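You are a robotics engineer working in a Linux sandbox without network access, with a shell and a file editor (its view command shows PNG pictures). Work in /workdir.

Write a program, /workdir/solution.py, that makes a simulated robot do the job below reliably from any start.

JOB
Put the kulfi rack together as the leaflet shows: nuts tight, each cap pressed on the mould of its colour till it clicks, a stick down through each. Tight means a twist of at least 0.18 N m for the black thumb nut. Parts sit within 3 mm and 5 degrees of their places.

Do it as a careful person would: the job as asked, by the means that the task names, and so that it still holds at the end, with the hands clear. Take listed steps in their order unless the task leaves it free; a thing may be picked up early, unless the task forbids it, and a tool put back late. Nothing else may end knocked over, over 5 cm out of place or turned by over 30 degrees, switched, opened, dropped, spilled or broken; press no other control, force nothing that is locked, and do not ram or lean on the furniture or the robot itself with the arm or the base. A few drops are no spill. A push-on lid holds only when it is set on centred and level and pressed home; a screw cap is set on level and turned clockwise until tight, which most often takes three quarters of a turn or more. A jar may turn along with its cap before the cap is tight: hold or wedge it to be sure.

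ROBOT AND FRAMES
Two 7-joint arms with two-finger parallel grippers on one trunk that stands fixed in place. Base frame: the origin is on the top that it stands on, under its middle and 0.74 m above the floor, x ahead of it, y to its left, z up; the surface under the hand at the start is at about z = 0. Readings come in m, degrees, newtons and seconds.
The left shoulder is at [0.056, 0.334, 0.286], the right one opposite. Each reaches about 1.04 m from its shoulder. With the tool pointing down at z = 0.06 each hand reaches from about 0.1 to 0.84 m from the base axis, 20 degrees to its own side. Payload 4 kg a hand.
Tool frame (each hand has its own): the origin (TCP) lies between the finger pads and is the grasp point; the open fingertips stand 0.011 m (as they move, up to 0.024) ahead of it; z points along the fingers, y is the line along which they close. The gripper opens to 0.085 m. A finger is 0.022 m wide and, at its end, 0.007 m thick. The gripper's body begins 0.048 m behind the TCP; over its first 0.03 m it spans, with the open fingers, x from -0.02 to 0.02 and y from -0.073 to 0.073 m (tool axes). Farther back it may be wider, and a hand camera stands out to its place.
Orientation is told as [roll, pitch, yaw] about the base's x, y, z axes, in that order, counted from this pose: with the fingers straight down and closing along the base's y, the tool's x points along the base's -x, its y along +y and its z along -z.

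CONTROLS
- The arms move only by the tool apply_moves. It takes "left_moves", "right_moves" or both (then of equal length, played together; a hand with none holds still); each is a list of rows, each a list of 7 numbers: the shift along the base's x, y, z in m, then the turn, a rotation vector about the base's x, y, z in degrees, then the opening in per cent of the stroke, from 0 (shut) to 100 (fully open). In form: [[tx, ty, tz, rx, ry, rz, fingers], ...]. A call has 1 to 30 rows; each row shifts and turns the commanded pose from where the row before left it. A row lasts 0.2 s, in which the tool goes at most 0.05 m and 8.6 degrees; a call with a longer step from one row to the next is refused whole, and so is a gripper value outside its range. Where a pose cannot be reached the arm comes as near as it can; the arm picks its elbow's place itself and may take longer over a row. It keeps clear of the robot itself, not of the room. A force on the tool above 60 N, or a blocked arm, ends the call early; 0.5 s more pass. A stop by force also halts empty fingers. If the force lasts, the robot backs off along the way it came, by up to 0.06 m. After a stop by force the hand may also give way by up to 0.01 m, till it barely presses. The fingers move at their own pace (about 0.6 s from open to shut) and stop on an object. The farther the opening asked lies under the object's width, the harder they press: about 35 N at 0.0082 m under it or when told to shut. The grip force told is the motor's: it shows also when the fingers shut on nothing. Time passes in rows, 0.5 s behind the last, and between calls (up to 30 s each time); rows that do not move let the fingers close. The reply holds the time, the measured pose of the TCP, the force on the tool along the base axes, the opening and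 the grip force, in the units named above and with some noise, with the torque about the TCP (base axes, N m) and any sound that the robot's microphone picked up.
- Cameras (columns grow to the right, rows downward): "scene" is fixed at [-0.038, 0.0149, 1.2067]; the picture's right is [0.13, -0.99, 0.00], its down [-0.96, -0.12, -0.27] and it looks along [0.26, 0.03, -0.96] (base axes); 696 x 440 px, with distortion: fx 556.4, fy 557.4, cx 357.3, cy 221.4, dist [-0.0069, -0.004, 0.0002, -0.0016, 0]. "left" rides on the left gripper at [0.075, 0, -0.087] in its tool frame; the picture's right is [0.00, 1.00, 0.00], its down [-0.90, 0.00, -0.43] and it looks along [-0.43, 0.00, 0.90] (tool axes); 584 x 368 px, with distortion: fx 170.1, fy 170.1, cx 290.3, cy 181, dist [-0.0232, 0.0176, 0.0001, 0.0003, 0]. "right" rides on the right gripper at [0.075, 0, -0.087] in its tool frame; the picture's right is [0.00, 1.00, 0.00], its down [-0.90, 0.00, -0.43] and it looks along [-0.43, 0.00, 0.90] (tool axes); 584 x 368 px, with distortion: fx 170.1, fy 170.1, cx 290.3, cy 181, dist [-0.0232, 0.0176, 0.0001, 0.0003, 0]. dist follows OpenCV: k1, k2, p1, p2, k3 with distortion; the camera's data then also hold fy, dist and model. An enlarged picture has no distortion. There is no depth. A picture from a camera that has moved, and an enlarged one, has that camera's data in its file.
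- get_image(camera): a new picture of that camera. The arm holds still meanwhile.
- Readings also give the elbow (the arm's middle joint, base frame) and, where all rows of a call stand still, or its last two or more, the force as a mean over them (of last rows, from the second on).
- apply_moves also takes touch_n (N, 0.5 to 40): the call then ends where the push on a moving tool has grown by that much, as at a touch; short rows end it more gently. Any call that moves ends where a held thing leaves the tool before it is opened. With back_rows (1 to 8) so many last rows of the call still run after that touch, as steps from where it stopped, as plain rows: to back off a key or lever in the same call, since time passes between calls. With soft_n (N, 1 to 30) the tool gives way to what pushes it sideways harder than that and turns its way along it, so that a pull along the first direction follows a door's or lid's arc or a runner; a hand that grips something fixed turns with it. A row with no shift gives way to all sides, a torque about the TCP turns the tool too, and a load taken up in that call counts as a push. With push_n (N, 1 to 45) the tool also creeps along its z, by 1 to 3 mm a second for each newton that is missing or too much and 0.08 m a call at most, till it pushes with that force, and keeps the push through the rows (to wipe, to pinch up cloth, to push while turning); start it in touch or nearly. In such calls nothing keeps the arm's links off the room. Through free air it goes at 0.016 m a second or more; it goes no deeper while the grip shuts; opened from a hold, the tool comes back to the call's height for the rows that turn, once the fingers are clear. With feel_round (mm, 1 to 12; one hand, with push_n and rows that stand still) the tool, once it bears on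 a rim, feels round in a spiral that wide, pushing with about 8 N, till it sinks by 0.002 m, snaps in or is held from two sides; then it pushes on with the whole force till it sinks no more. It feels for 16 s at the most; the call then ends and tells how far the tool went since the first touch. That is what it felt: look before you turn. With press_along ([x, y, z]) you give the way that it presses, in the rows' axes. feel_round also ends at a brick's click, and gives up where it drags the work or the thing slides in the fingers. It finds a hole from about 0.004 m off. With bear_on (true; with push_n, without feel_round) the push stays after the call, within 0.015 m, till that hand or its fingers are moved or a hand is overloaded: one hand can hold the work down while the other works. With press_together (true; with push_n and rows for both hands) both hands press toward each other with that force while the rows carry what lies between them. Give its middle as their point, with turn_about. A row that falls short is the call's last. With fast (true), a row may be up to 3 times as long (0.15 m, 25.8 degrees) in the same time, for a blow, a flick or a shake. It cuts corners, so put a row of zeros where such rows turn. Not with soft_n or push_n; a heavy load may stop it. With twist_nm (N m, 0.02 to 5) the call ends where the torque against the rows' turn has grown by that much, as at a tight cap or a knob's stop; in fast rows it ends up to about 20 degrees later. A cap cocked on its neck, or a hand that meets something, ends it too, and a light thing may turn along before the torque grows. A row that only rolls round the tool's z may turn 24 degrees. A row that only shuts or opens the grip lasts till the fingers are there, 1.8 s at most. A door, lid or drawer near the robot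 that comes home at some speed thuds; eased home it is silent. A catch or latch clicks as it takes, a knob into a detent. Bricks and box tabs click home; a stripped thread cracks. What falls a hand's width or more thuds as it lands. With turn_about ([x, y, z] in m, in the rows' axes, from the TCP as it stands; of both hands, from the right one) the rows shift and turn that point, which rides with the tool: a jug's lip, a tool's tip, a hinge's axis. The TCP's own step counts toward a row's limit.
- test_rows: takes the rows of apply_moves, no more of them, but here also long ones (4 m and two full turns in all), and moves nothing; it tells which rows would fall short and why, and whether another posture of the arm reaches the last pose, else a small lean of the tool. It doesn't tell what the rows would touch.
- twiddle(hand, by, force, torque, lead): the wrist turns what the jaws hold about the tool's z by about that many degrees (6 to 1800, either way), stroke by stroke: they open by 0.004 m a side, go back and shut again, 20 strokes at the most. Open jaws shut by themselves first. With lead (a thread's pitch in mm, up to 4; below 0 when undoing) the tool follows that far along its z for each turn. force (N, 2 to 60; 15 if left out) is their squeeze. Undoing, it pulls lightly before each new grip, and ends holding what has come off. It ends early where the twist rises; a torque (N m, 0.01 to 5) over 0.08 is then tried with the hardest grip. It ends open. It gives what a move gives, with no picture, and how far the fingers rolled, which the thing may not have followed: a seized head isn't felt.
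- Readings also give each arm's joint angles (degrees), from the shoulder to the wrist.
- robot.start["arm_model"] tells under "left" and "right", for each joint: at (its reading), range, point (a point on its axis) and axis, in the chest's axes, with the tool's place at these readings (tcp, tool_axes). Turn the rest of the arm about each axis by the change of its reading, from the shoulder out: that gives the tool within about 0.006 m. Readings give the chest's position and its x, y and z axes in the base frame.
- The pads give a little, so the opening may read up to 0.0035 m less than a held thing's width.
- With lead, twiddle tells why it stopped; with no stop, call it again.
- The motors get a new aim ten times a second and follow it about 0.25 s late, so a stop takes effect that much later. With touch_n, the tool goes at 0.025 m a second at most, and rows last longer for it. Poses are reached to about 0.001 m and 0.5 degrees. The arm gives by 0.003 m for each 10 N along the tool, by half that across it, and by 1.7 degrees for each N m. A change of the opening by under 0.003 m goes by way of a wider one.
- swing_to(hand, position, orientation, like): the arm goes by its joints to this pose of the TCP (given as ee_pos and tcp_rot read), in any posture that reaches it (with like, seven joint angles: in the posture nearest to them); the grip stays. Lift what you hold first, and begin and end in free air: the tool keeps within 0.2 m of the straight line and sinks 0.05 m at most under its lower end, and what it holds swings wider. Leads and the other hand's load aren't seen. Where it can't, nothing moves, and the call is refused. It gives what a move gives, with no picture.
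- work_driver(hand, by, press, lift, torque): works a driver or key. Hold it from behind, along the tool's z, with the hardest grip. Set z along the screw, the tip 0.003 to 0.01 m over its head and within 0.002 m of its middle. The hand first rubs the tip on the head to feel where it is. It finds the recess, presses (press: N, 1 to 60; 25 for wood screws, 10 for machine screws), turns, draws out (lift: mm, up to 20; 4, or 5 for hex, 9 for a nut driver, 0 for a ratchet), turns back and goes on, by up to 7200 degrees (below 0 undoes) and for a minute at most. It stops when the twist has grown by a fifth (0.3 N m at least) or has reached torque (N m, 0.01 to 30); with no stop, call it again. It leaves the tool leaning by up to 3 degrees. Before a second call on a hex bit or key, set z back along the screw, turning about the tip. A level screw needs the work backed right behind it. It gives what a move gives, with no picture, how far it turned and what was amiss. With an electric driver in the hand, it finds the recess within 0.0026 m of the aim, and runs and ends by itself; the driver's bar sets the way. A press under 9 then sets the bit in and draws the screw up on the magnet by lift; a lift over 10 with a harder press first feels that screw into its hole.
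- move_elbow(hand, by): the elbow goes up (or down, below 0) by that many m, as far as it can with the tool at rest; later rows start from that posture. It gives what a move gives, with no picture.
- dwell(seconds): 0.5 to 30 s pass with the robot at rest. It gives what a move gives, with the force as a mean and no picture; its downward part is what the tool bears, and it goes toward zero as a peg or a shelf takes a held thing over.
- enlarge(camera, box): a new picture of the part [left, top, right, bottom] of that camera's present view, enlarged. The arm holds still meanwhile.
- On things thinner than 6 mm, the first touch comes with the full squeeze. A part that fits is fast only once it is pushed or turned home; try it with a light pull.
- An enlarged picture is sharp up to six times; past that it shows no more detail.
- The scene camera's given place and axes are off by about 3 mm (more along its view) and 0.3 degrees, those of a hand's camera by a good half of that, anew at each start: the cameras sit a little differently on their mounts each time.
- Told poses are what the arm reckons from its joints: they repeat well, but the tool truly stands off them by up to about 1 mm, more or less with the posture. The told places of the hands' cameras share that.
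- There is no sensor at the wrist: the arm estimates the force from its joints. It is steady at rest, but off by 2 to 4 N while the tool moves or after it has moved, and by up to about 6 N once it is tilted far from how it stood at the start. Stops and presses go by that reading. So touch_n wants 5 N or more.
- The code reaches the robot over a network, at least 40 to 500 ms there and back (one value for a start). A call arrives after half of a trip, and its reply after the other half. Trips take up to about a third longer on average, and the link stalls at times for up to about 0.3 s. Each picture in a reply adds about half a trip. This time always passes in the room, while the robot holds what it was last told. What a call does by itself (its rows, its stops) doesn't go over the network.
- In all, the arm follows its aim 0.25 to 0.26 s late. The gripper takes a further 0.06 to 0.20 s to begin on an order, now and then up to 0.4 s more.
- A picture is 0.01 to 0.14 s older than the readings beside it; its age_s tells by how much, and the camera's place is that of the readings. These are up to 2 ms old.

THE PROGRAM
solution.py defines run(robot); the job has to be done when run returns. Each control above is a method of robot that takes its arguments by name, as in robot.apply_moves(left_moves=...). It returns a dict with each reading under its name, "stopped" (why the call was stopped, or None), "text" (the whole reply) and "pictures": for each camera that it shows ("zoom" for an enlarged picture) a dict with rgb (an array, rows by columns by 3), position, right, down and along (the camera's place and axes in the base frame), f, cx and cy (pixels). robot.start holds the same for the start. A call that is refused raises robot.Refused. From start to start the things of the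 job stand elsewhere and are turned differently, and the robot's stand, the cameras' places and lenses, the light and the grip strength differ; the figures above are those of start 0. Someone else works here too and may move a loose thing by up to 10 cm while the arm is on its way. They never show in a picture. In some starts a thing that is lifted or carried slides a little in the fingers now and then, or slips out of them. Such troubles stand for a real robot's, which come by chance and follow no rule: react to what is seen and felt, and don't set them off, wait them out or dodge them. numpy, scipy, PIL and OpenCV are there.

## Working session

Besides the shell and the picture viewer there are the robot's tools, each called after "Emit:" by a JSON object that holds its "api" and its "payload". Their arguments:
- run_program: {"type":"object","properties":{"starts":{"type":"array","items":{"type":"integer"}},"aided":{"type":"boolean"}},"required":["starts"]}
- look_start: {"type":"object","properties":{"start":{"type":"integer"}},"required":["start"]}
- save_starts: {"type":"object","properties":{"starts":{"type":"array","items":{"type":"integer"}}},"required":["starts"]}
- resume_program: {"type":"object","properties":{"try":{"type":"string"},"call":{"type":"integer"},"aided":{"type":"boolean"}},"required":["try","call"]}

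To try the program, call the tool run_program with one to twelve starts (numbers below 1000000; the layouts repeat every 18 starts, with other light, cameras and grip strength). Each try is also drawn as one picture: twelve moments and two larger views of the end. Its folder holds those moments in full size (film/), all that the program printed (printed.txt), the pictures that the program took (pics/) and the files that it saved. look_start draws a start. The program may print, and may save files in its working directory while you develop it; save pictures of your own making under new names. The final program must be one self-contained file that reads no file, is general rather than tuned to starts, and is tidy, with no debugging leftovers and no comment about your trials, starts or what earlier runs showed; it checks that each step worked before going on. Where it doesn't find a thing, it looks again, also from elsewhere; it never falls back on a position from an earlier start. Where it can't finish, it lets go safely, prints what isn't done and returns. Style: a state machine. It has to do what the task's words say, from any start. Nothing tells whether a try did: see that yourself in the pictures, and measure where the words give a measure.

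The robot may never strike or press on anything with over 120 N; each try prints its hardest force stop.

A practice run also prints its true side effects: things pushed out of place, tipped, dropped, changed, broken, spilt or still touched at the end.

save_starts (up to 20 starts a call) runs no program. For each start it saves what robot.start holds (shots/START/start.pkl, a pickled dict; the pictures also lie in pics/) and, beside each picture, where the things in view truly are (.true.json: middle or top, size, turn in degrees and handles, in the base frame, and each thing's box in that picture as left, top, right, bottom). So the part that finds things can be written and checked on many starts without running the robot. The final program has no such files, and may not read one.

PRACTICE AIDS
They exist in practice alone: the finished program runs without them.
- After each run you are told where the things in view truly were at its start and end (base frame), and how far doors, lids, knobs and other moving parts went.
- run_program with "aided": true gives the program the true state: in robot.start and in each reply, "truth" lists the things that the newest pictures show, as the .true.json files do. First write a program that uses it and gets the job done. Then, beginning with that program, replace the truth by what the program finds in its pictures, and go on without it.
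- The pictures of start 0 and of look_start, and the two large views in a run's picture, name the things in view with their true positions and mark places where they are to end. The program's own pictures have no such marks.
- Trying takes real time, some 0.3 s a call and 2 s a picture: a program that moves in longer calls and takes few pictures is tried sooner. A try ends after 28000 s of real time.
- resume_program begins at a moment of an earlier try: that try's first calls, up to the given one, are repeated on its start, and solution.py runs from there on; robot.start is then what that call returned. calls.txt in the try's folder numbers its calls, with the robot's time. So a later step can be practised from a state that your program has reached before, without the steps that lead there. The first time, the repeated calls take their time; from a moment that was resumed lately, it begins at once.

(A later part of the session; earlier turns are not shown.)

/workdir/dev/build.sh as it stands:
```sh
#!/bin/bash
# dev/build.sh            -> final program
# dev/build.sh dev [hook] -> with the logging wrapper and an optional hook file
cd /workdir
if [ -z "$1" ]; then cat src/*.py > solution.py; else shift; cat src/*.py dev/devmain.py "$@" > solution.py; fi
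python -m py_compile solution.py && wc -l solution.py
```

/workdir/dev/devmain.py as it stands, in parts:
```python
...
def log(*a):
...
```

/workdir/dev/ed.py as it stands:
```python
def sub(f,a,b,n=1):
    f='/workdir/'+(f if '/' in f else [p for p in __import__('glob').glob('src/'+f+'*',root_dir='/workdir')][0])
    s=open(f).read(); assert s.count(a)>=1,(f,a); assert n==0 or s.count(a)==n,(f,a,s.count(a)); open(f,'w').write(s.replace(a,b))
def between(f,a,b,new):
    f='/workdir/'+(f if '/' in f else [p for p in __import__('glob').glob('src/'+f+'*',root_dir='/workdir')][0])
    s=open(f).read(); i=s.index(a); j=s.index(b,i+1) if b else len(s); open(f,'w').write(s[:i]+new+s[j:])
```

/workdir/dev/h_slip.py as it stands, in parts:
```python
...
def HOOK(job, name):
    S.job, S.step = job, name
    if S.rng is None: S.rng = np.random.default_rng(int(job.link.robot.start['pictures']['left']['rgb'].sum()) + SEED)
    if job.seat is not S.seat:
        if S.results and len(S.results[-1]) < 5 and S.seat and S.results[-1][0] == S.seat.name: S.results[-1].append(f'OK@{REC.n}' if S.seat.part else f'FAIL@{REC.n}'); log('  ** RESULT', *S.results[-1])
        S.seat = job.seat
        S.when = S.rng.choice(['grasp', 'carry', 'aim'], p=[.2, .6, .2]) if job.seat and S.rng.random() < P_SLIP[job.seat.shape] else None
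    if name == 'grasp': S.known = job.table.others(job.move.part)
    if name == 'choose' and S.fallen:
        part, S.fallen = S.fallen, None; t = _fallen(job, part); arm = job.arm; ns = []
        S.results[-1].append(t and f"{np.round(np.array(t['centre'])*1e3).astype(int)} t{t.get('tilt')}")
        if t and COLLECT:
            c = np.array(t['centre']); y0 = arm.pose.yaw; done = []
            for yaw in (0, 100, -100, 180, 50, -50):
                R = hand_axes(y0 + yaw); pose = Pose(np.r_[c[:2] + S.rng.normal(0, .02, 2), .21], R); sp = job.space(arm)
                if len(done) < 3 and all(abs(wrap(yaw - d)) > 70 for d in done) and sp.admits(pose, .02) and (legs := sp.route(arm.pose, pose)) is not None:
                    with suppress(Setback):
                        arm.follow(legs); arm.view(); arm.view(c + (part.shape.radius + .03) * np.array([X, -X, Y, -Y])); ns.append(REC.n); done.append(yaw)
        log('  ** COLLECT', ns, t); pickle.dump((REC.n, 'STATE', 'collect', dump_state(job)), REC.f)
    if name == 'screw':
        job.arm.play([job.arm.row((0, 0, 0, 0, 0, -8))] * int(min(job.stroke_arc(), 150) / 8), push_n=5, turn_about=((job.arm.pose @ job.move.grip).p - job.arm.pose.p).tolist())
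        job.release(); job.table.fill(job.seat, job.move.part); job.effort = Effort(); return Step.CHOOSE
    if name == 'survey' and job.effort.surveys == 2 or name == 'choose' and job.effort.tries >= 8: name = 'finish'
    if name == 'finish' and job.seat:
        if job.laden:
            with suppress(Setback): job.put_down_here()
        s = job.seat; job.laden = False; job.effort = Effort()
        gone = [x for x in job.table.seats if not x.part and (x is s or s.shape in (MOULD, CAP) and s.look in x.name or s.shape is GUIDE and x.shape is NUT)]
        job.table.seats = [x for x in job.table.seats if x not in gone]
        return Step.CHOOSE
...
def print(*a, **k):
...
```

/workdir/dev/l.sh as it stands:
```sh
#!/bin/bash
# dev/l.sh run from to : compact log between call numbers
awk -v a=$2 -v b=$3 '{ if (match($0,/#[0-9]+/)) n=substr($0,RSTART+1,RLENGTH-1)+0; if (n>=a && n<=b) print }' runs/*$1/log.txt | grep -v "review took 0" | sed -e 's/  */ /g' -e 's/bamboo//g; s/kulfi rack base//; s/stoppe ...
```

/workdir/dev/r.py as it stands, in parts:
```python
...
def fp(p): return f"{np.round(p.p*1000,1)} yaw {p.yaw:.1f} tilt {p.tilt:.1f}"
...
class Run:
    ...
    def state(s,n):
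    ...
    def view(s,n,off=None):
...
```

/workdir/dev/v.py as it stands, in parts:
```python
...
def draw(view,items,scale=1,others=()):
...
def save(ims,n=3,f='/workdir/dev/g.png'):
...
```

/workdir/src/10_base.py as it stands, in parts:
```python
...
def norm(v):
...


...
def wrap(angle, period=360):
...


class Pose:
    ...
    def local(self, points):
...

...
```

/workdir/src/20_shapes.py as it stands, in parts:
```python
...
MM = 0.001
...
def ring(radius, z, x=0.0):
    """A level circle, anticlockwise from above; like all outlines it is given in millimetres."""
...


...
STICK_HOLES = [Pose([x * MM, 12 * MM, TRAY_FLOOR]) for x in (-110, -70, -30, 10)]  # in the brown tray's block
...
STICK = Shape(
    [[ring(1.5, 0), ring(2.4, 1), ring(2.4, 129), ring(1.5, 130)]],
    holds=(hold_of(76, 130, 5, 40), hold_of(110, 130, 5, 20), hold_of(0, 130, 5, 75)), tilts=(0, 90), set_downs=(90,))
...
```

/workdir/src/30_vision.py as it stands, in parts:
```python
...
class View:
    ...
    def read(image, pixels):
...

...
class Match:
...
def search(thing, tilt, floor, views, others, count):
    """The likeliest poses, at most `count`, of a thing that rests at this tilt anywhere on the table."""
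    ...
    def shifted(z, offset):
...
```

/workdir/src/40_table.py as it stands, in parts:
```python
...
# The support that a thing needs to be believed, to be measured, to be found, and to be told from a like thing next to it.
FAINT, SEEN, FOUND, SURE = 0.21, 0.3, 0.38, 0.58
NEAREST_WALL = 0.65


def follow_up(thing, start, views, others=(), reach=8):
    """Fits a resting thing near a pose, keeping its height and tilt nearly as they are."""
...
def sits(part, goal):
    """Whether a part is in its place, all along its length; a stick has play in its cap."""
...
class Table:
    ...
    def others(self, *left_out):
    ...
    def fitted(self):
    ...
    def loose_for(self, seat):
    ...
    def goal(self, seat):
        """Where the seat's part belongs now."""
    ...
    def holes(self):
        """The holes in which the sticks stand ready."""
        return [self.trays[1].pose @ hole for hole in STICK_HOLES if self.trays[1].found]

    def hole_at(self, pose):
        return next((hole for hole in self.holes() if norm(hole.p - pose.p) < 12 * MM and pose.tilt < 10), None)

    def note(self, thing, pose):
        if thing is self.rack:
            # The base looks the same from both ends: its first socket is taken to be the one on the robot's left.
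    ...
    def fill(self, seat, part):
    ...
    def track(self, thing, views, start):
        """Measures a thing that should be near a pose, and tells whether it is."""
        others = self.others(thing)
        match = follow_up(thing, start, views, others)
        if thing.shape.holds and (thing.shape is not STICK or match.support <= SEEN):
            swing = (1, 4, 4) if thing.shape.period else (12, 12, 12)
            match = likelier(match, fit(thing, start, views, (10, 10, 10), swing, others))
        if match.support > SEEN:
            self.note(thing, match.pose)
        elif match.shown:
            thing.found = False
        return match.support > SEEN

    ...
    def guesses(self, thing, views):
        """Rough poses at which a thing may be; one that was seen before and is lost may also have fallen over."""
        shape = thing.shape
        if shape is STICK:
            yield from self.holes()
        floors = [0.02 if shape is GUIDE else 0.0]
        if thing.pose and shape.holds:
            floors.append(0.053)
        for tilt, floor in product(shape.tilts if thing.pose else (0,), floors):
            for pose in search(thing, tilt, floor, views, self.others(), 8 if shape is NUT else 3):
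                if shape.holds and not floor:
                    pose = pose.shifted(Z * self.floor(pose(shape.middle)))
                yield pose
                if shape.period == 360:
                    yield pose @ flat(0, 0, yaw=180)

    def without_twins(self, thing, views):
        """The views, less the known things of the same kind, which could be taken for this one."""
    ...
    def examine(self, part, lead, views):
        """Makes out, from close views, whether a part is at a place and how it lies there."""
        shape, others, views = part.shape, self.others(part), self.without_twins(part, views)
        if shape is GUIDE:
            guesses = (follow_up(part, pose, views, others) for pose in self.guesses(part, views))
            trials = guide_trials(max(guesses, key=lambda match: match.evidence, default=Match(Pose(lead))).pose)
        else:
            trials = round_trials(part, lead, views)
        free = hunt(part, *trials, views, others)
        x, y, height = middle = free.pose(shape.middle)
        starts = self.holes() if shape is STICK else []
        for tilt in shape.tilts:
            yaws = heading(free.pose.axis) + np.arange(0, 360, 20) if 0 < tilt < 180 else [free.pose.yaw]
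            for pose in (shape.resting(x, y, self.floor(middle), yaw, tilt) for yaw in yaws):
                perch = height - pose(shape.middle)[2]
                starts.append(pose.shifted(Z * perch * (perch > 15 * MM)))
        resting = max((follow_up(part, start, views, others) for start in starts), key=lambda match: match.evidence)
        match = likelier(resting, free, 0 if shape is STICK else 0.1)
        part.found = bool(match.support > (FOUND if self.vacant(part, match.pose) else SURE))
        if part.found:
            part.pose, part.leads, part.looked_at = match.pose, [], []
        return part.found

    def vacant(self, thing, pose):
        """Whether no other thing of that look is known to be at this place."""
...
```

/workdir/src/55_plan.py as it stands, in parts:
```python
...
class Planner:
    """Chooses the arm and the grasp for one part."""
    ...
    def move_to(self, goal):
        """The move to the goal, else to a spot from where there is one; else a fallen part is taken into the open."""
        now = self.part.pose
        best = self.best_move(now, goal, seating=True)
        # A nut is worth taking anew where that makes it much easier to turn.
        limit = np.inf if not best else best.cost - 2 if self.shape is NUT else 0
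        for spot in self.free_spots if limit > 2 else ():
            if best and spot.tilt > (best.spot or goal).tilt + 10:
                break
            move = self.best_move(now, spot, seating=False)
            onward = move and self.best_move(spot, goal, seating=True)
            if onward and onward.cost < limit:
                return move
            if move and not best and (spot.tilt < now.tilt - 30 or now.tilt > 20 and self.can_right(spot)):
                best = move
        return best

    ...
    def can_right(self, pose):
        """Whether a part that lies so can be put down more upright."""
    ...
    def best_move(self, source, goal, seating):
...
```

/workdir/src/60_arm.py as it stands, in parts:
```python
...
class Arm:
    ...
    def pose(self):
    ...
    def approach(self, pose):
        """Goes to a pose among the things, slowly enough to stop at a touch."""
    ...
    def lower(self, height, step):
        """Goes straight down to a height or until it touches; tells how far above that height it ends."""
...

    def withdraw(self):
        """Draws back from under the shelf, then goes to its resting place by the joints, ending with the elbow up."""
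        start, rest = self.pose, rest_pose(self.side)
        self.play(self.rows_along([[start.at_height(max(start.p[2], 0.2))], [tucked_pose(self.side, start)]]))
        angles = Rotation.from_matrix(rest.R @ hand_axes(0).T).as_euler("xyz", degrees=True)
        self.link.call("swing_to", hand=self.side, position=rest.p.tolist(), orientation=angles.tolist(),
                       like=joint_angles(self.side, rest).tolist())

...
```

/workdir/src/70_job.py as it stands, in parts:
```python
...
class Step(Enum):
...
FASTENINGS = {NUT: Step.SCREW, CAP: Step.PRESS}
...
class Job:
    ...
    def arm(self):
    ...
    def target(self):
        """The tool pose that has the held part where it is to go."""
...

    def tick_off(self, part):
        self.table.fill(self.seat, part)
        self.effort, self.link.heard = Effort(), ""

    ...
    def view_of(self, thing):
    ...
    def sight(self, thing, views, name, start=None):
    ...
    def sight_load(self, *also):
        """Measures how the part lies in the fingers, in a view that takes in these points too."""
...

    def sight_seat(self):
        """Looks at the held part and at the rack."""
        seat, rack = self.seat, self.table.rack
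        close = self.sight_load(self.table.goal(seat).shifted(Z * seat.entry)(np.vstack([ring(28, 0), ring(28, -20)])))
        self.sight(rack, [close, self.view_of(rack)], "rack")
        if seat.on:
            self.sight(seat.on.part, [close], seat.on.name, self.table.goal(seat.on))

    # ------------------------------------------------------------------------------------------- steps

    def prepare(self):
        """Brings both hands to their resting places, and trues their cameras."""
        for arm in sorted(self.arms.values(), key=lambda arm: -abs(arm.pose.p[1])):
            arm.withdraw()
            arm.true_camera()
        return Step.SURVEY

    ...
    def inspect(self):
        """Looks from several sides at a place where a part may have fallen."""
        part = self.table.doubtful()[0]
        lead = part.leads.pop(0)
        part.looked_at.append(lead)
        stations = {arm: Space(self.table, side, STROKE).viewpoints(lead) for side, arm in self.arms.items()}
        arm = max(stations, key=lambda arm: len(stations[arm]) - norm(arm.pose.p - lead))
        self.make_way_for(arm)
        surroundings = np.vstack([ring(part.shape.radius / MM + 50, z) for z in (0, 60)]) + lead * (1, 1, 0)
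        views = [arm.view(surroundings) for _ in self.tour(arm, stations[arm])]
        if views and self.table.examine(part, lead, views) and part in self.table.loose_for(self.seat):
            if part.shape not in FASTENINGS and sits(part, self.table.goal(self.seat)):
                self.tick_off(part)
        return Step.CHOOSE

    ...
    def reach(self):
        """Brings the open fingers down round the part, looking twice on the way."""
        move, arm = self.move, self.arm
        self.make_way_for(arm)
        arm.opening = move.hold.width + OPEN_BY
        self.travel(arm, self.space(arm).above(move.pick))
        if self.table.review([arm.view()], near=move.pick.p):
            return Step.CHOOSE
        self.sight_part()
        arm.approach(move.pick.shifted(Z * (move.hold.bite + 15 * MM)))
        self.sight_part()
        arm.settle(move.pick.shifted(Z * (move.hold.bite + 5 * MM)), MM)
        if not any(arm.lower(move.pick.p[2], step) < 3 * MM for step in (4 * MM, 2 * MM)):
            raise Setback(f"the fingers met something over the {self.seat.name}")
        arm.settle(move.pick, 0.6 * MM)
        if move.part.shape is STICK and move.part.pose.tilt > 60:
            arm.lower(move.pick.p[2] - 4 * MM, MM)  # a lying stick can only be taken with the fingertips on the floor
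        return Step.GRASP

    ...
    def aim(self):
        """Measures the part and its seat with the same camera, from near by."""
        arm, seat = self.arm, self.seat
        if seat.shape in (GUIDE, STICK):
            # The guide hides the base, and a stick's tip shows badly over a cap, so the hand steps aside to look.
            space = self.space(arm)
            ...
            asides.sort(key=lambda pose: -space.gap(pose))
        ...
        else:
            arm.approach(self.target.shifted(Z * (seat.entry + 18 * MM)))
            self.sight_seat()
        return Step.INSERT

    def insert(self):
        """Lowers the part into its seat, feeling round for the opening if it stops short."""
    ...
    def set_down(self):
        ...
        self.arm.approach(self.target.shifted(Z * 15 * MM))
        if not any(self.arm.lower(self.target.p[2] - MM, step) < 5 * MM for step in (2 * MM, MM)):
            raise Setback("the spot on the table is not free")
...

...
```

```bash
cd /workdir && dev/l.sh 033_start23 1010 1023 170; dev/l.sh 033_start23 1055 1062 170; cat > dev/t20.py <<'E'
exec(open('/workdir/dev/r.py').read())
R=Run('033_start23'); d=R.state(1055); T=d['table']; print(d['move'].hold, d['move'].lean)
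ims=[draw(R.view(n),[]) for n in sorted(R.pic) if 1055<=n<=1063]
h=400
save([cv2.resize(i,(int(i.shape[1]*h/i.shape[0]),h)) for i in ims[:4]],2)
E
OMP_NUM_THREADS=1 python dev/t20.py
```

```text
 #1010 examine 4v lead [285. 87. 73.] 15s mid [285. 78. 73.] tilt 5 |  stick err [ 1.2 -0.3 -4. ] tilt 7
[2234s #1010] CHOOSE stick for the blue cap
 plan 1.6s left cost 0.7 w 0.005 pick [287.6 81.7 122.2] yaw 134.2 tilt 174.6 place [225.4 79.1 125.5] yaw 132.0 tilt 179.9 spot None
[2234s #1010] REACH stick for the blue cap
 #1013 fit STICK  (8, 8, 1) s 0.65 n 96 d [-1.7 0.1 0.1] [280.4 70.3 8.6] yaw 79.8 tilt 7.1 |  stick err [-0.5 -0.3 -3.9] tilt 7
 #1014  {'touch_n': 12} -> [286.1 82.9 177.4] yaw 134.2 tilt 173.2 F [-0.1, -0.4, 1.4] w 0.0209 g 0.1 q3 -37.2  stop 
 #1015 fit STICK  (8, 8, 1) s 0.67 n 96 d [ 0.7 -0.6 0.1] [281.6 69. 8.8] yaw 79.8 tilt 7.5 |  stick err [ 0.2 -0.9 -3.8] tilt 7
 #1017  {'touch_n': 7} -> [285.8 83.2 122.3] yaw 134.2 tilt 172.5 F [0.6, -2.2, 1.7] w 0.0209 g 0.0 q3 -33.3  stop 
[2260s #1018] GRASP stick for the blue cap
[2262s #1020] CARRY stick for the blue cap
 #1021  {} -> [224.4 78.2 256.1] yaw 132.1 tilt 179.7 F [0.6, -2.6, 0.2] w 0.0047 g 38.9 q3 -42.5 heard pop stop 
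[2264s #1021] AIM stick for the blue cap
 #1022  {} -> [224.6 168.1 255.6] yaw 132.0 tilt 179.7 F [2.1, -2.5, 1.6] w 0.0169 g 0.1 q3 -32.3 heard thud, thud stop 
 ** SLIP stick for the blue cap aim 1 2
 !! SETBACK the left arm was stopped: the held thing left the tool (practice) {'left': [7.0, -7.7, -32.3, 122.4, -4.2, 64.0, 10.7], 'right': [-50.6, 15.2, 19.3, 104.6, -5
[2267s #1023] RECOVER stick for the blue cap
 review STICK  [160.8 335.8 2.4] yaw -67.3 tilt 90.0 s 0.78
 review took 4.2
[2342s #1055] AIM stick for the blue cap
 #1057 fit STICK  (0.5, 2.5, 0.5) s 0.60 n 116 d [ 0.7 1.1 -0. ] [226.7 169.7 141.8] yaw 146.9 tilt 0.1 |  stick err [0.6 0.6 1.8] tilt 179
 #1058 fit RACK bright (8, 8, 3) s 0.55 n 28 d [ 0.6 -2.2 0.1] [313. 76.7 -1. ] yaw -179.9 tilt 0.1 |  err [-0. -2.2 -0.7] tilt 0
 #1058 fit CAP blue (8, 8, 1) s 0.67 n 33 d [-0.2 -0.2 0. ] [225.8 76.4 69.1] yaw -179.9 tilt 0.1 | blue mould cap err [-1.2 -1.6 -0.9] tilt 0
 #1058 fit CAP blue (10, 10, 10) s 0.68 n 33 d [0.1 0.1 0.2] [226. 76.5 69.3] yaw -179.7 tilt 1.2 | blue mould cap err [-0.9 -1.3 -0.7] tilt 0
 #1060  {'touch_n': 12} -> [243.1 63.4 245.7] yaw 147.0 tilt 128.8 F [4.0, 1.1, 0.9] w 0.0047 g 38.3 q3 18.5  stop 
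 #1061 fit STICK  (0.5, 2.5, 0.5) s 0.75 n 181 d [-0.9 -1.3 -0. ] [225.3 74.9 133.4] yaw 147.0 tilt 0.2 |  stick err [-1.9 0.7 2.4] tilt 175
 #1062 fit RACK bright (8, 8, 3) s 0.45 n 110 d [ 0.4 -0.4 0.2] [313.4 76.3 -0.7] yaw 179.8 tilt 0.1 |  err [ 0.4 -2.6 -0.5] tilt 0
 #1062 fit CAP blue (8, 8, 1) s 0.08 n 199 d [0. 0.3 0. ] [226.5 76.9 69.3] yaw 179.8 tilt 0.1 | blue mould cap err [-0.5 -1.1 -0.7] tilt 0
 #1062 fit CAP blue (10, 10, 10) s 0.07 n 201 d [-0.4 0.2 0.5] [226.1 76.9 69.9] yaw 179.8 tilt 0.8 | blue mould cap err [-1. -1.2 -0.1] tilt 0
 !! SETBACK the blue cap is not where it was expected {'left': [-45.0, 15.8, 26.3, 104.4, -8.0, 61.8, 8.9], 'right': [46.4, 32.9, 18.5, 98.1, -52.8, 87.1, -39.8]}
[2348s #1062] RECOVER stick for the blue cap
Hold(low=0.076, high=0.13, width=0.005, bite=0.04, depth=0.009000000000000001, aside=0.0, leans=(0, 180)) -55
```

View /workdir/dev/g.png

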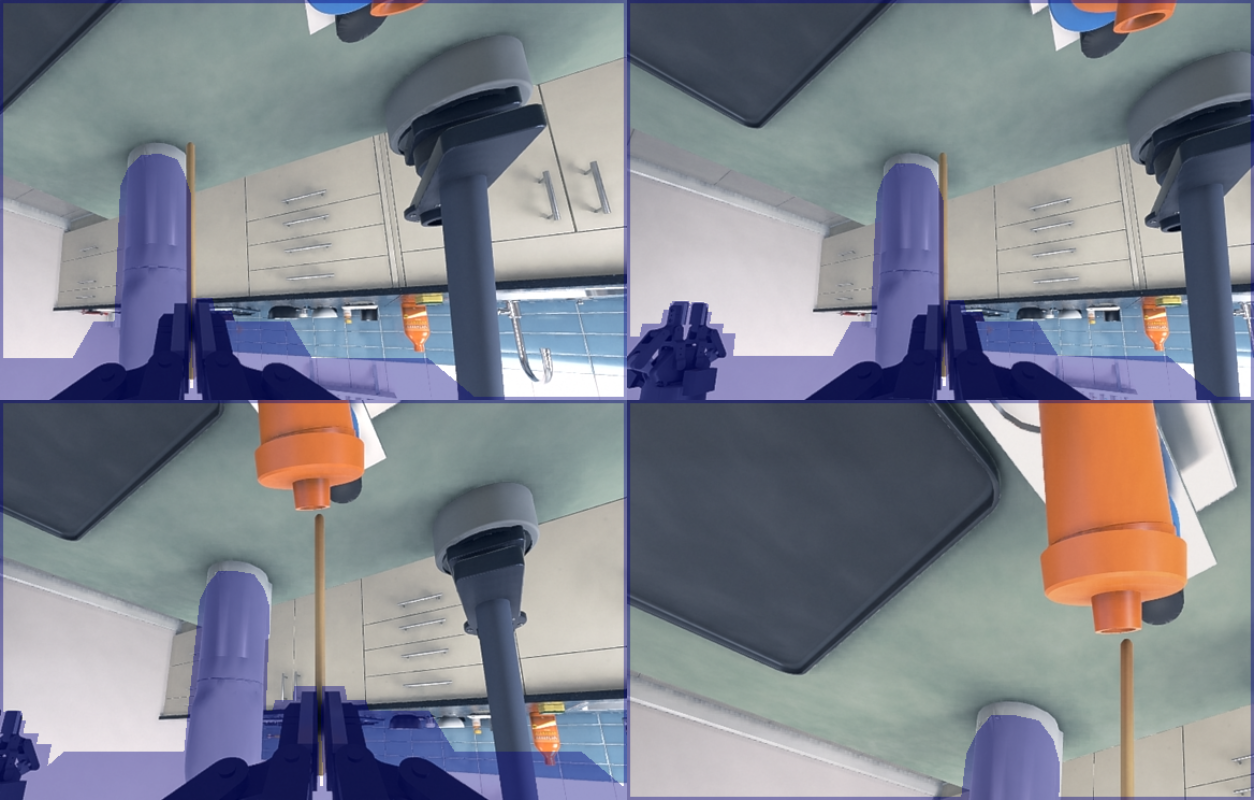

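```bash
cd /workdir && cat dev/t13.py; cat dev/p3.py; cat dev/fin.py; cat > dev/t22.py <<'E'
# support of sticks as found by examine, re-measured on the recorded views
exec(open('/workdir/dev/r.py').read())
import re
for d in sorted(glob.glob('/workdir/runs/03[23]_*')):
    R=None
    for l in open(d+'/log.txt'):
        m=re.search(r'#(\d+) examine (\d)v .* mid \[(.*?)\] tilt (\d+) \| (.*)',l)
        if m and ('stick' in m[5] or 'no truth' in m[5]):
            R=R or Run(d.split('/')[-1]); n=int(m[1]); st=R.state(n); T=st['table']; mid=np.array(m[3].split(),float)*MM
            part=min((t for t in T.things if t.pose),key=lambda t:norm(t.middle-mid))
            if part.shape is not STICK: continue
            ns=[k for k in sorted(R.pic) if k<=n][-int(m[2]):]
            vs=T.without_twins(part,[R.view(k) for k in ns])
            f=follow_up(part,part.pose,vs,T.others(part),reach=2)
            print(d[-11:],n,m[4],f'{f.support:.2f}',m[5][:12],end=' | ')
    print()
E
OMP_NUM_THREADS=1 timeout 550 python dev/t22.py
```

```text
# re-run examine on recorded inspections: t13.py run:n ...
exec(open('/workdir/dev/r.py').read())
ims=[]
for a in sys.argv[1:]:
    d,n=a.split(':'); n=int(n); r=Run(d); k=[x[0] for x in r.states if x[1]=='inspect' and x[0]<n][-1]; st=r.state(k); tb=st['table']
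    seat=next(s for s in tb.seats if not s.part); part=([p for p in tb.loose_for(seat) if p.leads] if d<'033' else tb.doubtful())[0]
    V=[r.view(m) for m in range(k+1,n+1) if r.calls[m][0]=='enlarge']; t0=time.time(); ok=tb.examine(part,part.leads[0],V)
    T=[t for m in range(k+1,n+1) for t in r.truth(m) if NM[part.shape].lower() in t['name'].split()[-1]]; t=min(T,key=lambda t:norm(part.middle-t['centre']),default=None)
    print(a,ok,f'tilt {part.pose.tilt:.0f} s {follow_up(part,part.pose,V,tb.others(part)).support:.2f}',t and (((part.middle-t['centre'])*1e3).round(),t['tilt']),f'{time.time()-t0:.0f}s',flush=True)
    ims+=[cv2.resize(draw(v,[(part,part.pose)],1,tb.others(part)),(400,330)) for v in (V*4)[:4]]
save(ims,4,'/workdir/dev/g'+os.environ.get('G','')+'.png')
# planner on the recorded drops (cached by t11): p3.py half [idx..]
import sys; B=sys.argv[1:]; sys.argv=sys.argv[:1]
exec(open('/workdir/dev/p2.py').read().split("if __name__=='__main__' and A")[0])
exec(open('/workdir/dev/r.py').read().split('\n',2)[2])
C={**pickle.load(open('/workdir/dev/drops0.pkl','rb')),**pickle.load(open('/workdir/dev/drops1.pkl','rb'))}; R={}; ims=[]
def drop_case(i):
    d,n,p,Rm=C[i]; r=R[d]=R.get(d) or Run(d); st=r.state(n); tb=st['table']; part=st['move'].part; part.pose,part.found=Pose(p,Rm),True
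    for t in tb.others(part,*tb.fitted()):
        if t.shape.holds and (t.pose.tilt>20 or tb.rack.spans(t.middle)): t.found=False
    return tb,next(s for s in tb.seats if not s.part),part
if __name__=='__main__' and B:
  for k,i in enumerate(map(int,B[1:]) if B[1:] else sorted(C)):
    if k%2!=int(B[0]): continue
    tb,seat,part=drop_case(i); p0=part.pose; t0=time.time(); ok,s=solve(tb,seat,part)
    print(i,NM[part.shape],np.round(p0(part.shape.middle)*1e3).astype(int),f't{p0.tilt:.0f}',s,f'{time.time()-t0:.0f}s',flush=True)
    if not ok: ims.append(cv2.putText(plot(tb,part,p0),f'{i} {seat.name}',(5,20),0,.6,(0,0,255)))
  if ims: save(ims[:9],3,f'/workdir/dev/g_{B[0]}.png')
# final true state of runs: tilt / z of the parts as last seen
exec(open('/workdir/dev/r.py').read())
for d in sys.argv[1:]:
    r=Run(d); ns=[n for n in sorted(r.calls) if len(r.truth(n))>=14]
    T=r.truth(ns[-1]); print(d,ns[-1],max(r.calls),[(t['name'].split()[-1][:2],t.get('tilt'),round(t['centre'][2]*1e3)) for t in T])



032_start24 1007 4 0.70 bamboo stick | 032_start24 1059 1 0.64 bamboo stick | 

032_start29 896 3 0.57 bamboo stick | 
032_start33 749 90 0.56 bamboo stick | 032_start33 778 90 0.63 bamboo stick | 032_start33 838 88 0.62 bamboo stick | 032_start33 894 89 0.59 bamboo stick | 032_start33 951 82 0.77 bamboo stick | 032_start33 983 90 0.77 bamboo stick | 

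033_start21 447 88 0.74 bamboo stick | 033_start21 506 90 0.73 bamboo stick | 033_start21 566 90 0.76 bamboo stick | 033_start21 634 90 0.81 bamboo stick | 033_start21 664 90 0.75 bamboo stick | 
033_start22 600 89 0.61 bamboo stick | 033_start22 638 89 0.71 bamboo stick | 033_start22 719 90 0.65 bamboo stick | 033_start22 743 91 0.67 bamboo stick | 033_start22 771 90 0.70 bamboo stick | 
033_start23 536 47 0.71 bamboo stick | 033_start23 562 90 0.70 bamboo stick | 033_start23 627 90 0.78 bamboo stick | 033_start23 782 89 0.40 no truth nea | 033_start23 803 91 0.43 no truth nea | 033_start23 825 91 0.41 no truth nea | 033_start23 846 91 0.42 no truth nea | 033_start23 870 89 0.40 no truth nea | 033_start23 891 89 0.40 no truth nea | 033_start23 913 89 0.42 no truth nea | 033_start23 936 89 0.38 no truth nea | 033_start23 957 91 0.43 no truth nea | 033_start23 1010 5 0.66 bamboo stick | 033_start23 1041 90 0.77 bamboo stick | 
033_start30 498 90 0.70 bamboo stick | 033_start30 521 90 0.74 bamboo stick | 033_start30 540 90 0.70 bamboo stick | 033_start30 559 90 0.69 bamboo stick | 033_start30 578 90 0.70 bamboo stick | 033_start30 597 90 0.72 bamboo stick | 033_start30 616 90 0.70 bamboo stick | 033_start30 635 90 0.73 bamboo stick | 033_start30 654 90 0.72 bamboo stick | 033_start30 673 90 0.70 bamboo stick | 033_start30 693 90 0.70 bamboo stick | 033_start30 712 90 0.71 bamboo stick | 033_start30 731 90 0.70 bamboo stick | 033_start30 750 90 0.72 bamboo stick | 033_start30 769 91 0.73 bamboo stick | 033_start30 788 90 0.70 bamboo stick | 033_start30 807 90 0.70 bamboo stick | 033_start30 826 90 0.68 bamboo stick | 033_start30 845 90 0.71 bamboo stick | 033_start30 865 90 0.69 bamboo stick | 033_start30 884 90 0.70 bamboo stick | 033_start30 903 90 0.71 bamboo stick | 033_start30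 922 90 0.70 bamboo stick | 033_start30 941 90 0.71 bamboo stick | 033_start30 960 90 0.71 bamboo stick | 033_start30 979 90 0.69 bamboo stick | 033_start30 998 90 0.73 bamboo stick | 033_start30 1017 90 0.69 bamboo stick | 033_start30 1036 90 0.69 bamboo stick | 033_start30 1055 90 0.73 bamboo stick | 033_start30 1074 90 0.69 bamboo stick | 
033_start34 486 95 0.70 bamboo stick | 033_start34 514 90 0.62 bamboo stick | 033_start34 656 90 0.63 bamboo stick | 033_start34 684 90 0.63 bamboo stick | 033_start34 705 89 0.58 bamboo stick | 033_start34 739 91 0.73 bamboo stick | 033_start34 767 90 0.74 bamboo stick | 
033_start35 572 86 0.73 bamboo stick | 033_start35 603 90 0.75 bamboo stick | 033_start35 661 3 0.64 bamboo stick | 033_start35 718 90 0.80 bamboo stick | 033_start35 739 90 0.81 bamboo stick | 033_start35 767 89 0.75 bamboo stick | 033_start35 841 12 0.61 bamboo stick | 
```

```bash
cd /workdir && cat > dev/t23.py <<'E'
# all recorded drops of sticks / guides in rack coordinates
exec(open('/workdir/dev/r.py').read())
import re
for d in sorted(glob.glob('/workdir/runs/03[123]_*')):
    R=None; n=0; when=''
    for l in open(d+'/log.txt'):
        m=re.search(r'#(\d+)',l)
        if m: n=int(m[1])
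        if '** SLIP' in l: when=' '.join(l.split()[-3:])
        if '** COLLECT' in l and ('stick' in l or 'guide' in l):
            t=eval(l[l.index('{'):]); R=R or Run(d.split('/')[-1]); T=R.state(n)['table']
            loc=T.rack.pose.local(t['centre'])*1e3; tl=T.trays[1].pose.local(t['centre'])*1e3
            print(d[-11:],n,t['name'][-5:],when,'rack',loc.round().astype(int),'yaw',round(wrap(t['yaw']-T.rack.pose.yaw,180)),'tilt',t['tilt'],'tray',tl[:2].round().astype(int))
E
OMP_NUM_THREADS=1 timeout 550 python dev/t23.py | sort -k3,3 -s; grep -h -B3 "left the tool" runs/02*/log.txt | grep -v practice | cut -c1-230 | head -40
```

```text
032_start21 51 guide carry 8 14 rack [ 71 -47  24] yaw 6 tilt 25 tray [-237   12]
032_start22 46 guide carry 9 16 rack [268 213  26] yaw 27 tilt 15 tray [-46  61]
032_start23 48 guide carry 9 16 rack [  7 182   8] yaw -34 tilt 3 tray [-250  -11]
032_start24 49 guide carry 9 16 rack [330  30  22] yaw 22 tilt 13 tray [ 9 88]
032_start29 45 guide carry 9 16 rack [337  81  20] yaw 31 tilt 12 tray [29 99]
032_start33 49 guide carry 9 16 rack [272  76  26] yaw 32 tilt 16 tray [-41  63]
032_start34 47 guide carry 9 16 rack [214 171  29] yaw 63 tilt 12 tray [-52 -34]
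033_start21 48 guide carry 12 14 rack [ 0  1 61] yaw 1 tilt 24 tray [-314   43]
033_start22 49 guide aim 2 3 rack [-2 74 15] yaw 0 tilt 5 tray [-314  -82]
033_start34 46 guide carry 6 16 rack [225 216  32] yaw 53 tilt 44 tray [-14  -8]
033_start35 49 guide aim 1 3 rack [ 3 39 11] yaw 1 tilt 10 tray [-341   15]
031_start18 768 stick carry 2 8 rack [32 27 11] yaw 86 tilt 90 tray [-304 -103]
031_start18 879 stick carry 5 7 rack [34 28  8] yaw 86 tilt 90 tray [-305 -102]
031_start20 619 stick grasp 1 4 rack [212   5  70] yaw -9 tilt 2 tray [-110   11]
031_start25 635 stick carry 1 7 rack [ 40 -99   3] yaw -84 tilt 90 tray [-258  -47]
031_start25 707 stick grasp 2 4 rack [236 -90  69] yaw -14 tilt 3 tray [-72  10]
031_start26 867 stick carry 1 5 rack [151 -55  11] yaw -44 tilt 96 tray [-188  -25]
031_start28 634 stick carry 4 5 rack [ 13   4 144] yaw 24 tilt 14 tray [-300   59]
031_start31 722 stick grasp 1 4 rack [208 -11  69] yaw 2 tilt 2 tray [-110   11]
031_start31 786 stick carry 4 5 rack [ 73 -83   7] yaw 31 tilt 86 tray [-246  -58]
031_start32 695 stick carry 5 6 rack [-25 -71   2] yaw 78 tilt 90 tray [-328  -12]
031_start32 752 stick carry 1 6 rack [183 -19  33] yaw 36 tilt 65 tray [-122   44]
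032_start24 996 stick grasp 1 4 rack [203 -38  70] yaw -3 tilt 4 tray [-113   10]
032_start29 884 stick grasp 1 4 rack [209 -18  68] yaw 6 tilt 2 tray [-109   10]
032_start33 739 stick carry 4 7 rack [-7 89  2] yaw 70 tilt 90 tray [-319  112]
032_start33 828 stick carry 4 7 rack [124  47  17] yaw -64 tilt 92 tray [-190   52]
032_start33 939 stick carry 2 7 rack [185 -36  14] yaw -77 tilt 83 tray [-144  -36]
033_start21 437 stick carry 0 8 rack [106 -55  12] yaw 82 tilt 92 tray [-201   14]
033_start21 554 stick carry 6 8 rack [-17 -68   1] yaw 86 tilt 90 tray [-318  -24]
033_start21 622 stick aim 2 3 rack [-17 -69   3] yaw 86 tilt 90 tray [-317  -25]
033_start22 590 stick carry 5 8 rack [-83  78   1] yaw 68 tilt 90 tray [-395  -81]
033_start23 526 stick carry 4 8 rack [-59  40  45] yaw 71 tilt 47 tray [-388   67]
033_start23 617 stick carry 8 9 rack [-60  80   1] yaw -86 tilt 90 tray [-348   65]
033_start23 677 stick carry 9 10 rack [28  1 78] yaw 15 tilt 7 tray [-434  -19]
033_start23 1026 stick aim 1 2 rack [ 127 -198    3] yaw 23 tilt 90 tray [-641 -100]
033_start30 488 stick carry 0 7 rack [156  69   3] yaw 0 tilt 90 tray [-167   68]
033_start34 476 stick carry 2 7 rack [ 9 56  6] yaw -66 tilt 85 tray [-286   14]
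033_start34 729 stick aim 0 3 rack [ 52 -84   1] yaw 90 tilt 90 tray [-345 -120]
033_start35 559 stick carry 5 7 rack [-26 -80   5] yaw 31 tilt 86 tray [-304 -101]
033_start35 651 stick grasp 2 4 rack [ 271 -121   66] yaw -36 tilt 3 tray [-31  16]
033_start35 706 stick aim 1 2 rack [  16 -121   -2] yaw -2 tilt 90 tray [-248 -109]
033_start35 830 stick aim 0 2 rack [ 89 -10 140] yaw 42 tilt 11 tray [-237   26]
    #503 apply_moves {'twist_nm': 0.46} -> [ 148.  -256.    84.8] yaw -178.5 tilt 179.7 F [1.6, -2.6, -0.2] w 0.0255 g 12.2 q3 -28.0 heard None stop 
    #506 apply_moves {'twist_nm': 0.46} -> [ 146.7 -255.4   85.4] yaw -178.3 tilt 179.6 F [-0.1, -3.8, 1.9] w 0.0259 g 13.3 q3 -27.8 heard None stop 
    #509 apply_moves {'twist_nm': 0.46} -> [ 148.9 -255.7   84.5] yaw -178.5 tilt 179.6 F [3.1, -5.4, 0.7] w 0.0252 g 10.2 q3 -27.8 heard None stop 
    #512 apply_moves {'twist_nm': 0.46} -> [ 148.6 -255.1   85.9] yaw -178.1 tilt 179.8 F [1.4, 0.4, 0.7] w 0.0252 g 0.0 q3 -27.7 heard None stop stopped in row 2 (left hand): the held thing left the tool; the commanded pose is no
  !! SETBACK the left arm was stopped: stopped in row 2 (left hand): the held thing left the tool; the commanded pose is now the measured one {'left': [67.9, 53.2, -27.7, 70.5, 25.0, 61.9, -99.6], 'right': [-63.5, 13.8, 2.5, 101.6
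```

```bash
cd /workdir && cat > /tmp/e.py <<'E'
exec(open('/workdir/dev/ed.py').read())
# sticks: in the caps' holes too; both sides needed
sub('40','''        return [self.trays[1].pose @ hole for hole in STICK_HOLES if self.trays[1].found]
''','''        return [self.trays[1].pose @ hole for hole in STICK_HOLES if self.trays[1].found]

    def open_seats(self, part):
        """The seats that a part may have fallen into."""
        return [seat for seat in self.seats
                if not seat.part and part in self.loose_for(seat) and (seat.on.part if seat.on else self.rack.found)]
''')
sub('40','''        elif match.shown:
            thing.found = False''','''        elif match.shown and thing not in self.fitted():
            thing.found = False''')
sub('40','''        if shape is STICK:
            yield from self.holes()
''','''        if shape is STICK:
            yield from self.holes()
        if thing.pose and not shape.holds:
            yield thing.pose
''')
sub('40','''        starts = self.holes() if shape is STICK else []
''','''        starts = self.holes() * (shape is STICK) + [self.goal(seat) for seat in self.open_seats(part)]
''')
sub('40','''        part.found = bool(match.support > (FOUND if self.vacant(part, match.pose) else SURE))
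''','''        needed = SURE if not self.vacant(part, match.pose) else BOTH_SIDES if shape is STICK else FOUND
        part.found = bool(match.support > needed)
''')
sub('40','''NEAREST_WALL''','''BOTH_SIDES = 0.48  # that which a stick needs, since any straight edge bears out one of its sides
NEAREST_WALL''',2) if False else sub('40','''0.38, 0.58
''','''0.38, 0.58
BOTH_SIDES = 0.48  # what a fallen stick needs, since any straight edge bears out one of its sides
''')
sub('70','''    def tick_off(self, part):
        self.table.fill(self.seat, part)
''','''    def tick_off(self, seat, part):
        self.table.fill(seat, part)
''')
sub('70','''        if views and self.table.examine(part, lead, views) and part in self.table.loose_for(self.seat):
            if part.shape not in FASTENINGS and sits(part, self.table.goal(self.seat)):
                self.tick_off(part)
''','''        if views and self.table.examine(part, lead, views) and part.shape not in FASTENINGS:
            for seat in self.table.open_seats(part):
                if sits(part, self.table.goal(seat)):
                    self.tick_off(seat, part)
''')
sub('70','''        self.tick_off(part)
        return Step.CHOOSE''','''        self.tick_off(seat, part)
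        return Step.CHOOSE''')
between('70','    def sight_seat(self):','    # ------------------------------------------------------------------------------------------- steps','''    def sight_seat(self):
        """Looks at the held part and at the rack, of which a hand that leans far with a stick sees too little."""
        seat, rack = self.seat, self.table.rack
        close = self.sight_load(self.table.goal(seat).shifted(Z * seat.entry)(np.vstack([ring(28, 0), ring(28, -20)])))
        if seat.shape is not STICK or self.move.lean > -30:
            self.sight(rack, [close, self.view_of(rack)], "rack")
        return close

''')
sub('70','''            arm.approach(self.target.shifted(Z * (seat.entry + 18 * MM)))
            self.sight_seat()
        return Step.INSERT''','''            arm.approach(self.target.shifted(Z * (seat.entry + 18 * MM)))
            close = self.sight_seat()
            if seat.on:
                self.sight(seat.on.part, [close], seat.on.name, self.table.goal(seat.on))
        return Step.INSERT''')
sub('60','''    def withdraw(self):''','''    def sink(self, height, allowed):
        """Tells whether it gets down to within so much of a height; a touch is believed only where it gets no farther."""
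        before, left = np.inf, self.lower(height, 4 * MM)
        while allowed < left < before - MM:
            before, left = left, self.lower(height, 1.5 * MM)
        return left < allowed

    def withdraw(self):''')
sub('70','''        if not any(arm.lower(move.pick.p[2], step) < 3 * MM for step in (4 * MM, 2 * MM)):''','''        if not arm.sink(move.pick.p[2], 3 * MM):''')
sub('70','''        if not any(self.arm.lower(self.target.p[2] - MM, step) < 5 * MM for step in (2 * MM, MM)):''','''        if not self.arm.sink(self.target.p[2] - MM, 5 * MM):''')
sub('55','''            move = self.best_move(now, spot, seating=False)
            onward = move and self.best_move(spot, goal, seating=True)
            if onward and onward.cost < limit:
                return move
            if move and not best and (spot.tilt < now.tilt - 30 or now.tilt > 20 and self.can_right(spot)):
                best = move
''','''            onward = self.best_move(spot, goal, seating=True)
            leads_on = onward and onward.cost < limit
            move = (leads_on or not best and now.tilt > 20) and self.best_move(now, spot, seating=False)
            if move and leads_on:
                return move
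            if move and (spot.tilt < now.tilt - 30 or self.can_right(spot)):
                best = move
''') if False else None
E
python /tmp/e.py; cat > dev/t24.py <<'E'
exec(open('/workdir/dev/r.py').read())
import cProfile,pstats
for run,n in (('033_start30',498),('033_start23',703)):
    d=Run(run).state(n); T=d['table']; seat=next(s for s in T.seats if not s.part); goal=T.goal(seat)
    part=min((p for p in T.loose_for(seat) if p.found),key=lambda p:norm(p.pose.p-goal.p))
    pr=cProfile.Profile(); pr.enable(); m=Planner(T,part,[]).move_to(goal); pr.disable(); print(m and fp(m.spot))
    s=io.StringIO(); pstats.Stats(pr,stream=s).sort_stats('cumulative').print_stats(16); print('\n'.join(l[:130] for l in s.getvalue().split('\n')[6:24]))
E
OMP_NUM_THREADS=1 python dev/t24.py
```

```text
[480.  415.    2.4] yaw 90.0 tilt 90.0
        1    0.001    0.001   59.893   59.893 /workdir/src/55_plan.py:68(move_to)
       45    0.333    0.007   59.617    1.325 /workdir/src/55_plan.py:118(best_move)
    11597    0.094    0.000   32.264    0.003 /workdir/src/55_plan.py:146(grasps)
    11597    0.026    0.000   25.873    0.002 /workdir/src/55_plan.py:151(ranked)
     8154    0.074    0.000   25.844    0.003 /workdir/src/50_space.py:97(cost)
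      150    0.020    0.000   20.704    0.138 /workdir/src/50_space.py:127(route)
    14204   10.049    0.001   20.591    0.001 /workdir/src/50_space.py:69(gap)
 1862/547    0.015    0.000   20.534    0.038 {built-in method builtins.all}
     2866    0.015    0.000   20.533    0.007 /workdir/src/50_space.py:153(<genexpr>)
     1315    0.008    0.000   20.518    0.016 /workdir/src/50_space.py:137(leg)
     8304    0.073    0.000   18.666    0.002 /workdir/src/50_space.py:132(passable)
     7432    0.358    0.000   18.537    0.002 /workdir/src/50_space.py:92(admits)
    13745    4.090    0.000   14.092    0.001 /workdir/src/50_space.py:80(reaches)
      100    0.003    0.000   13.005    0.130 /workdir/src/55_plan.py:164(can_carry)
   347471    0.487    0.000   12.763    0.000 /workdir/src/10_base.py:23(norm)


None
        1    0.000    0.000   52.894   52.894 /workdir/src/55_plan.py:68(move_to)
       39    0.422    0.011   52.637    1.350 /workdir/src/55_plan.py:118(best_move)
    16944    0.146    0.000   46.820    0.003 /workdir/src/55_plan.py:146(grasps)
    16944    0.035    0.000   37.666    0.002 /workdir/src/55_plan.py:151(ranked)
    12678    0.061    0.000   37.631    0.003 /workdir/src/50_space.py:97(cost)
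    10806    0.931    0.000   36.927    0.003 /workdir/src/50_space.py:92(admits)
     5817   11.153    0.002   20.690    0.004 /workdir/src/50_space.py:69(gap)
   162864    1.058    0.000   12.002    0.000 /workdir/src/10_base.py:40(angle_between)
   265042    0.379    0.000   11.914    0.000 /workdir/src/10_base.py:23(norm)
   135207    0.120    0.000   10.097    0.000 /workdir/src/10_base.py:87(tilt)
   502319    9.844    0.000    9.844    0.000 {method 'reduce' of 'numpy.ufunc' objects}
     6045    2.445    0.000    7.897    0.001 /workdir/src/50_space.py:80(reaches)
    16944    0.308    0.000    6.592    0.000 /workdir/src/55_plan.py:18(hand_poses)
```

```bash
cd /workdir
dev/build.sh dev && OMP_NUM_THREADS=1 python dev/smoke.py 8 2>&1 | tail -5
```

```text
2045 solution.py
The kulfi rack is put together.
t 361.39999999998804 calls 480 cpu 29
```

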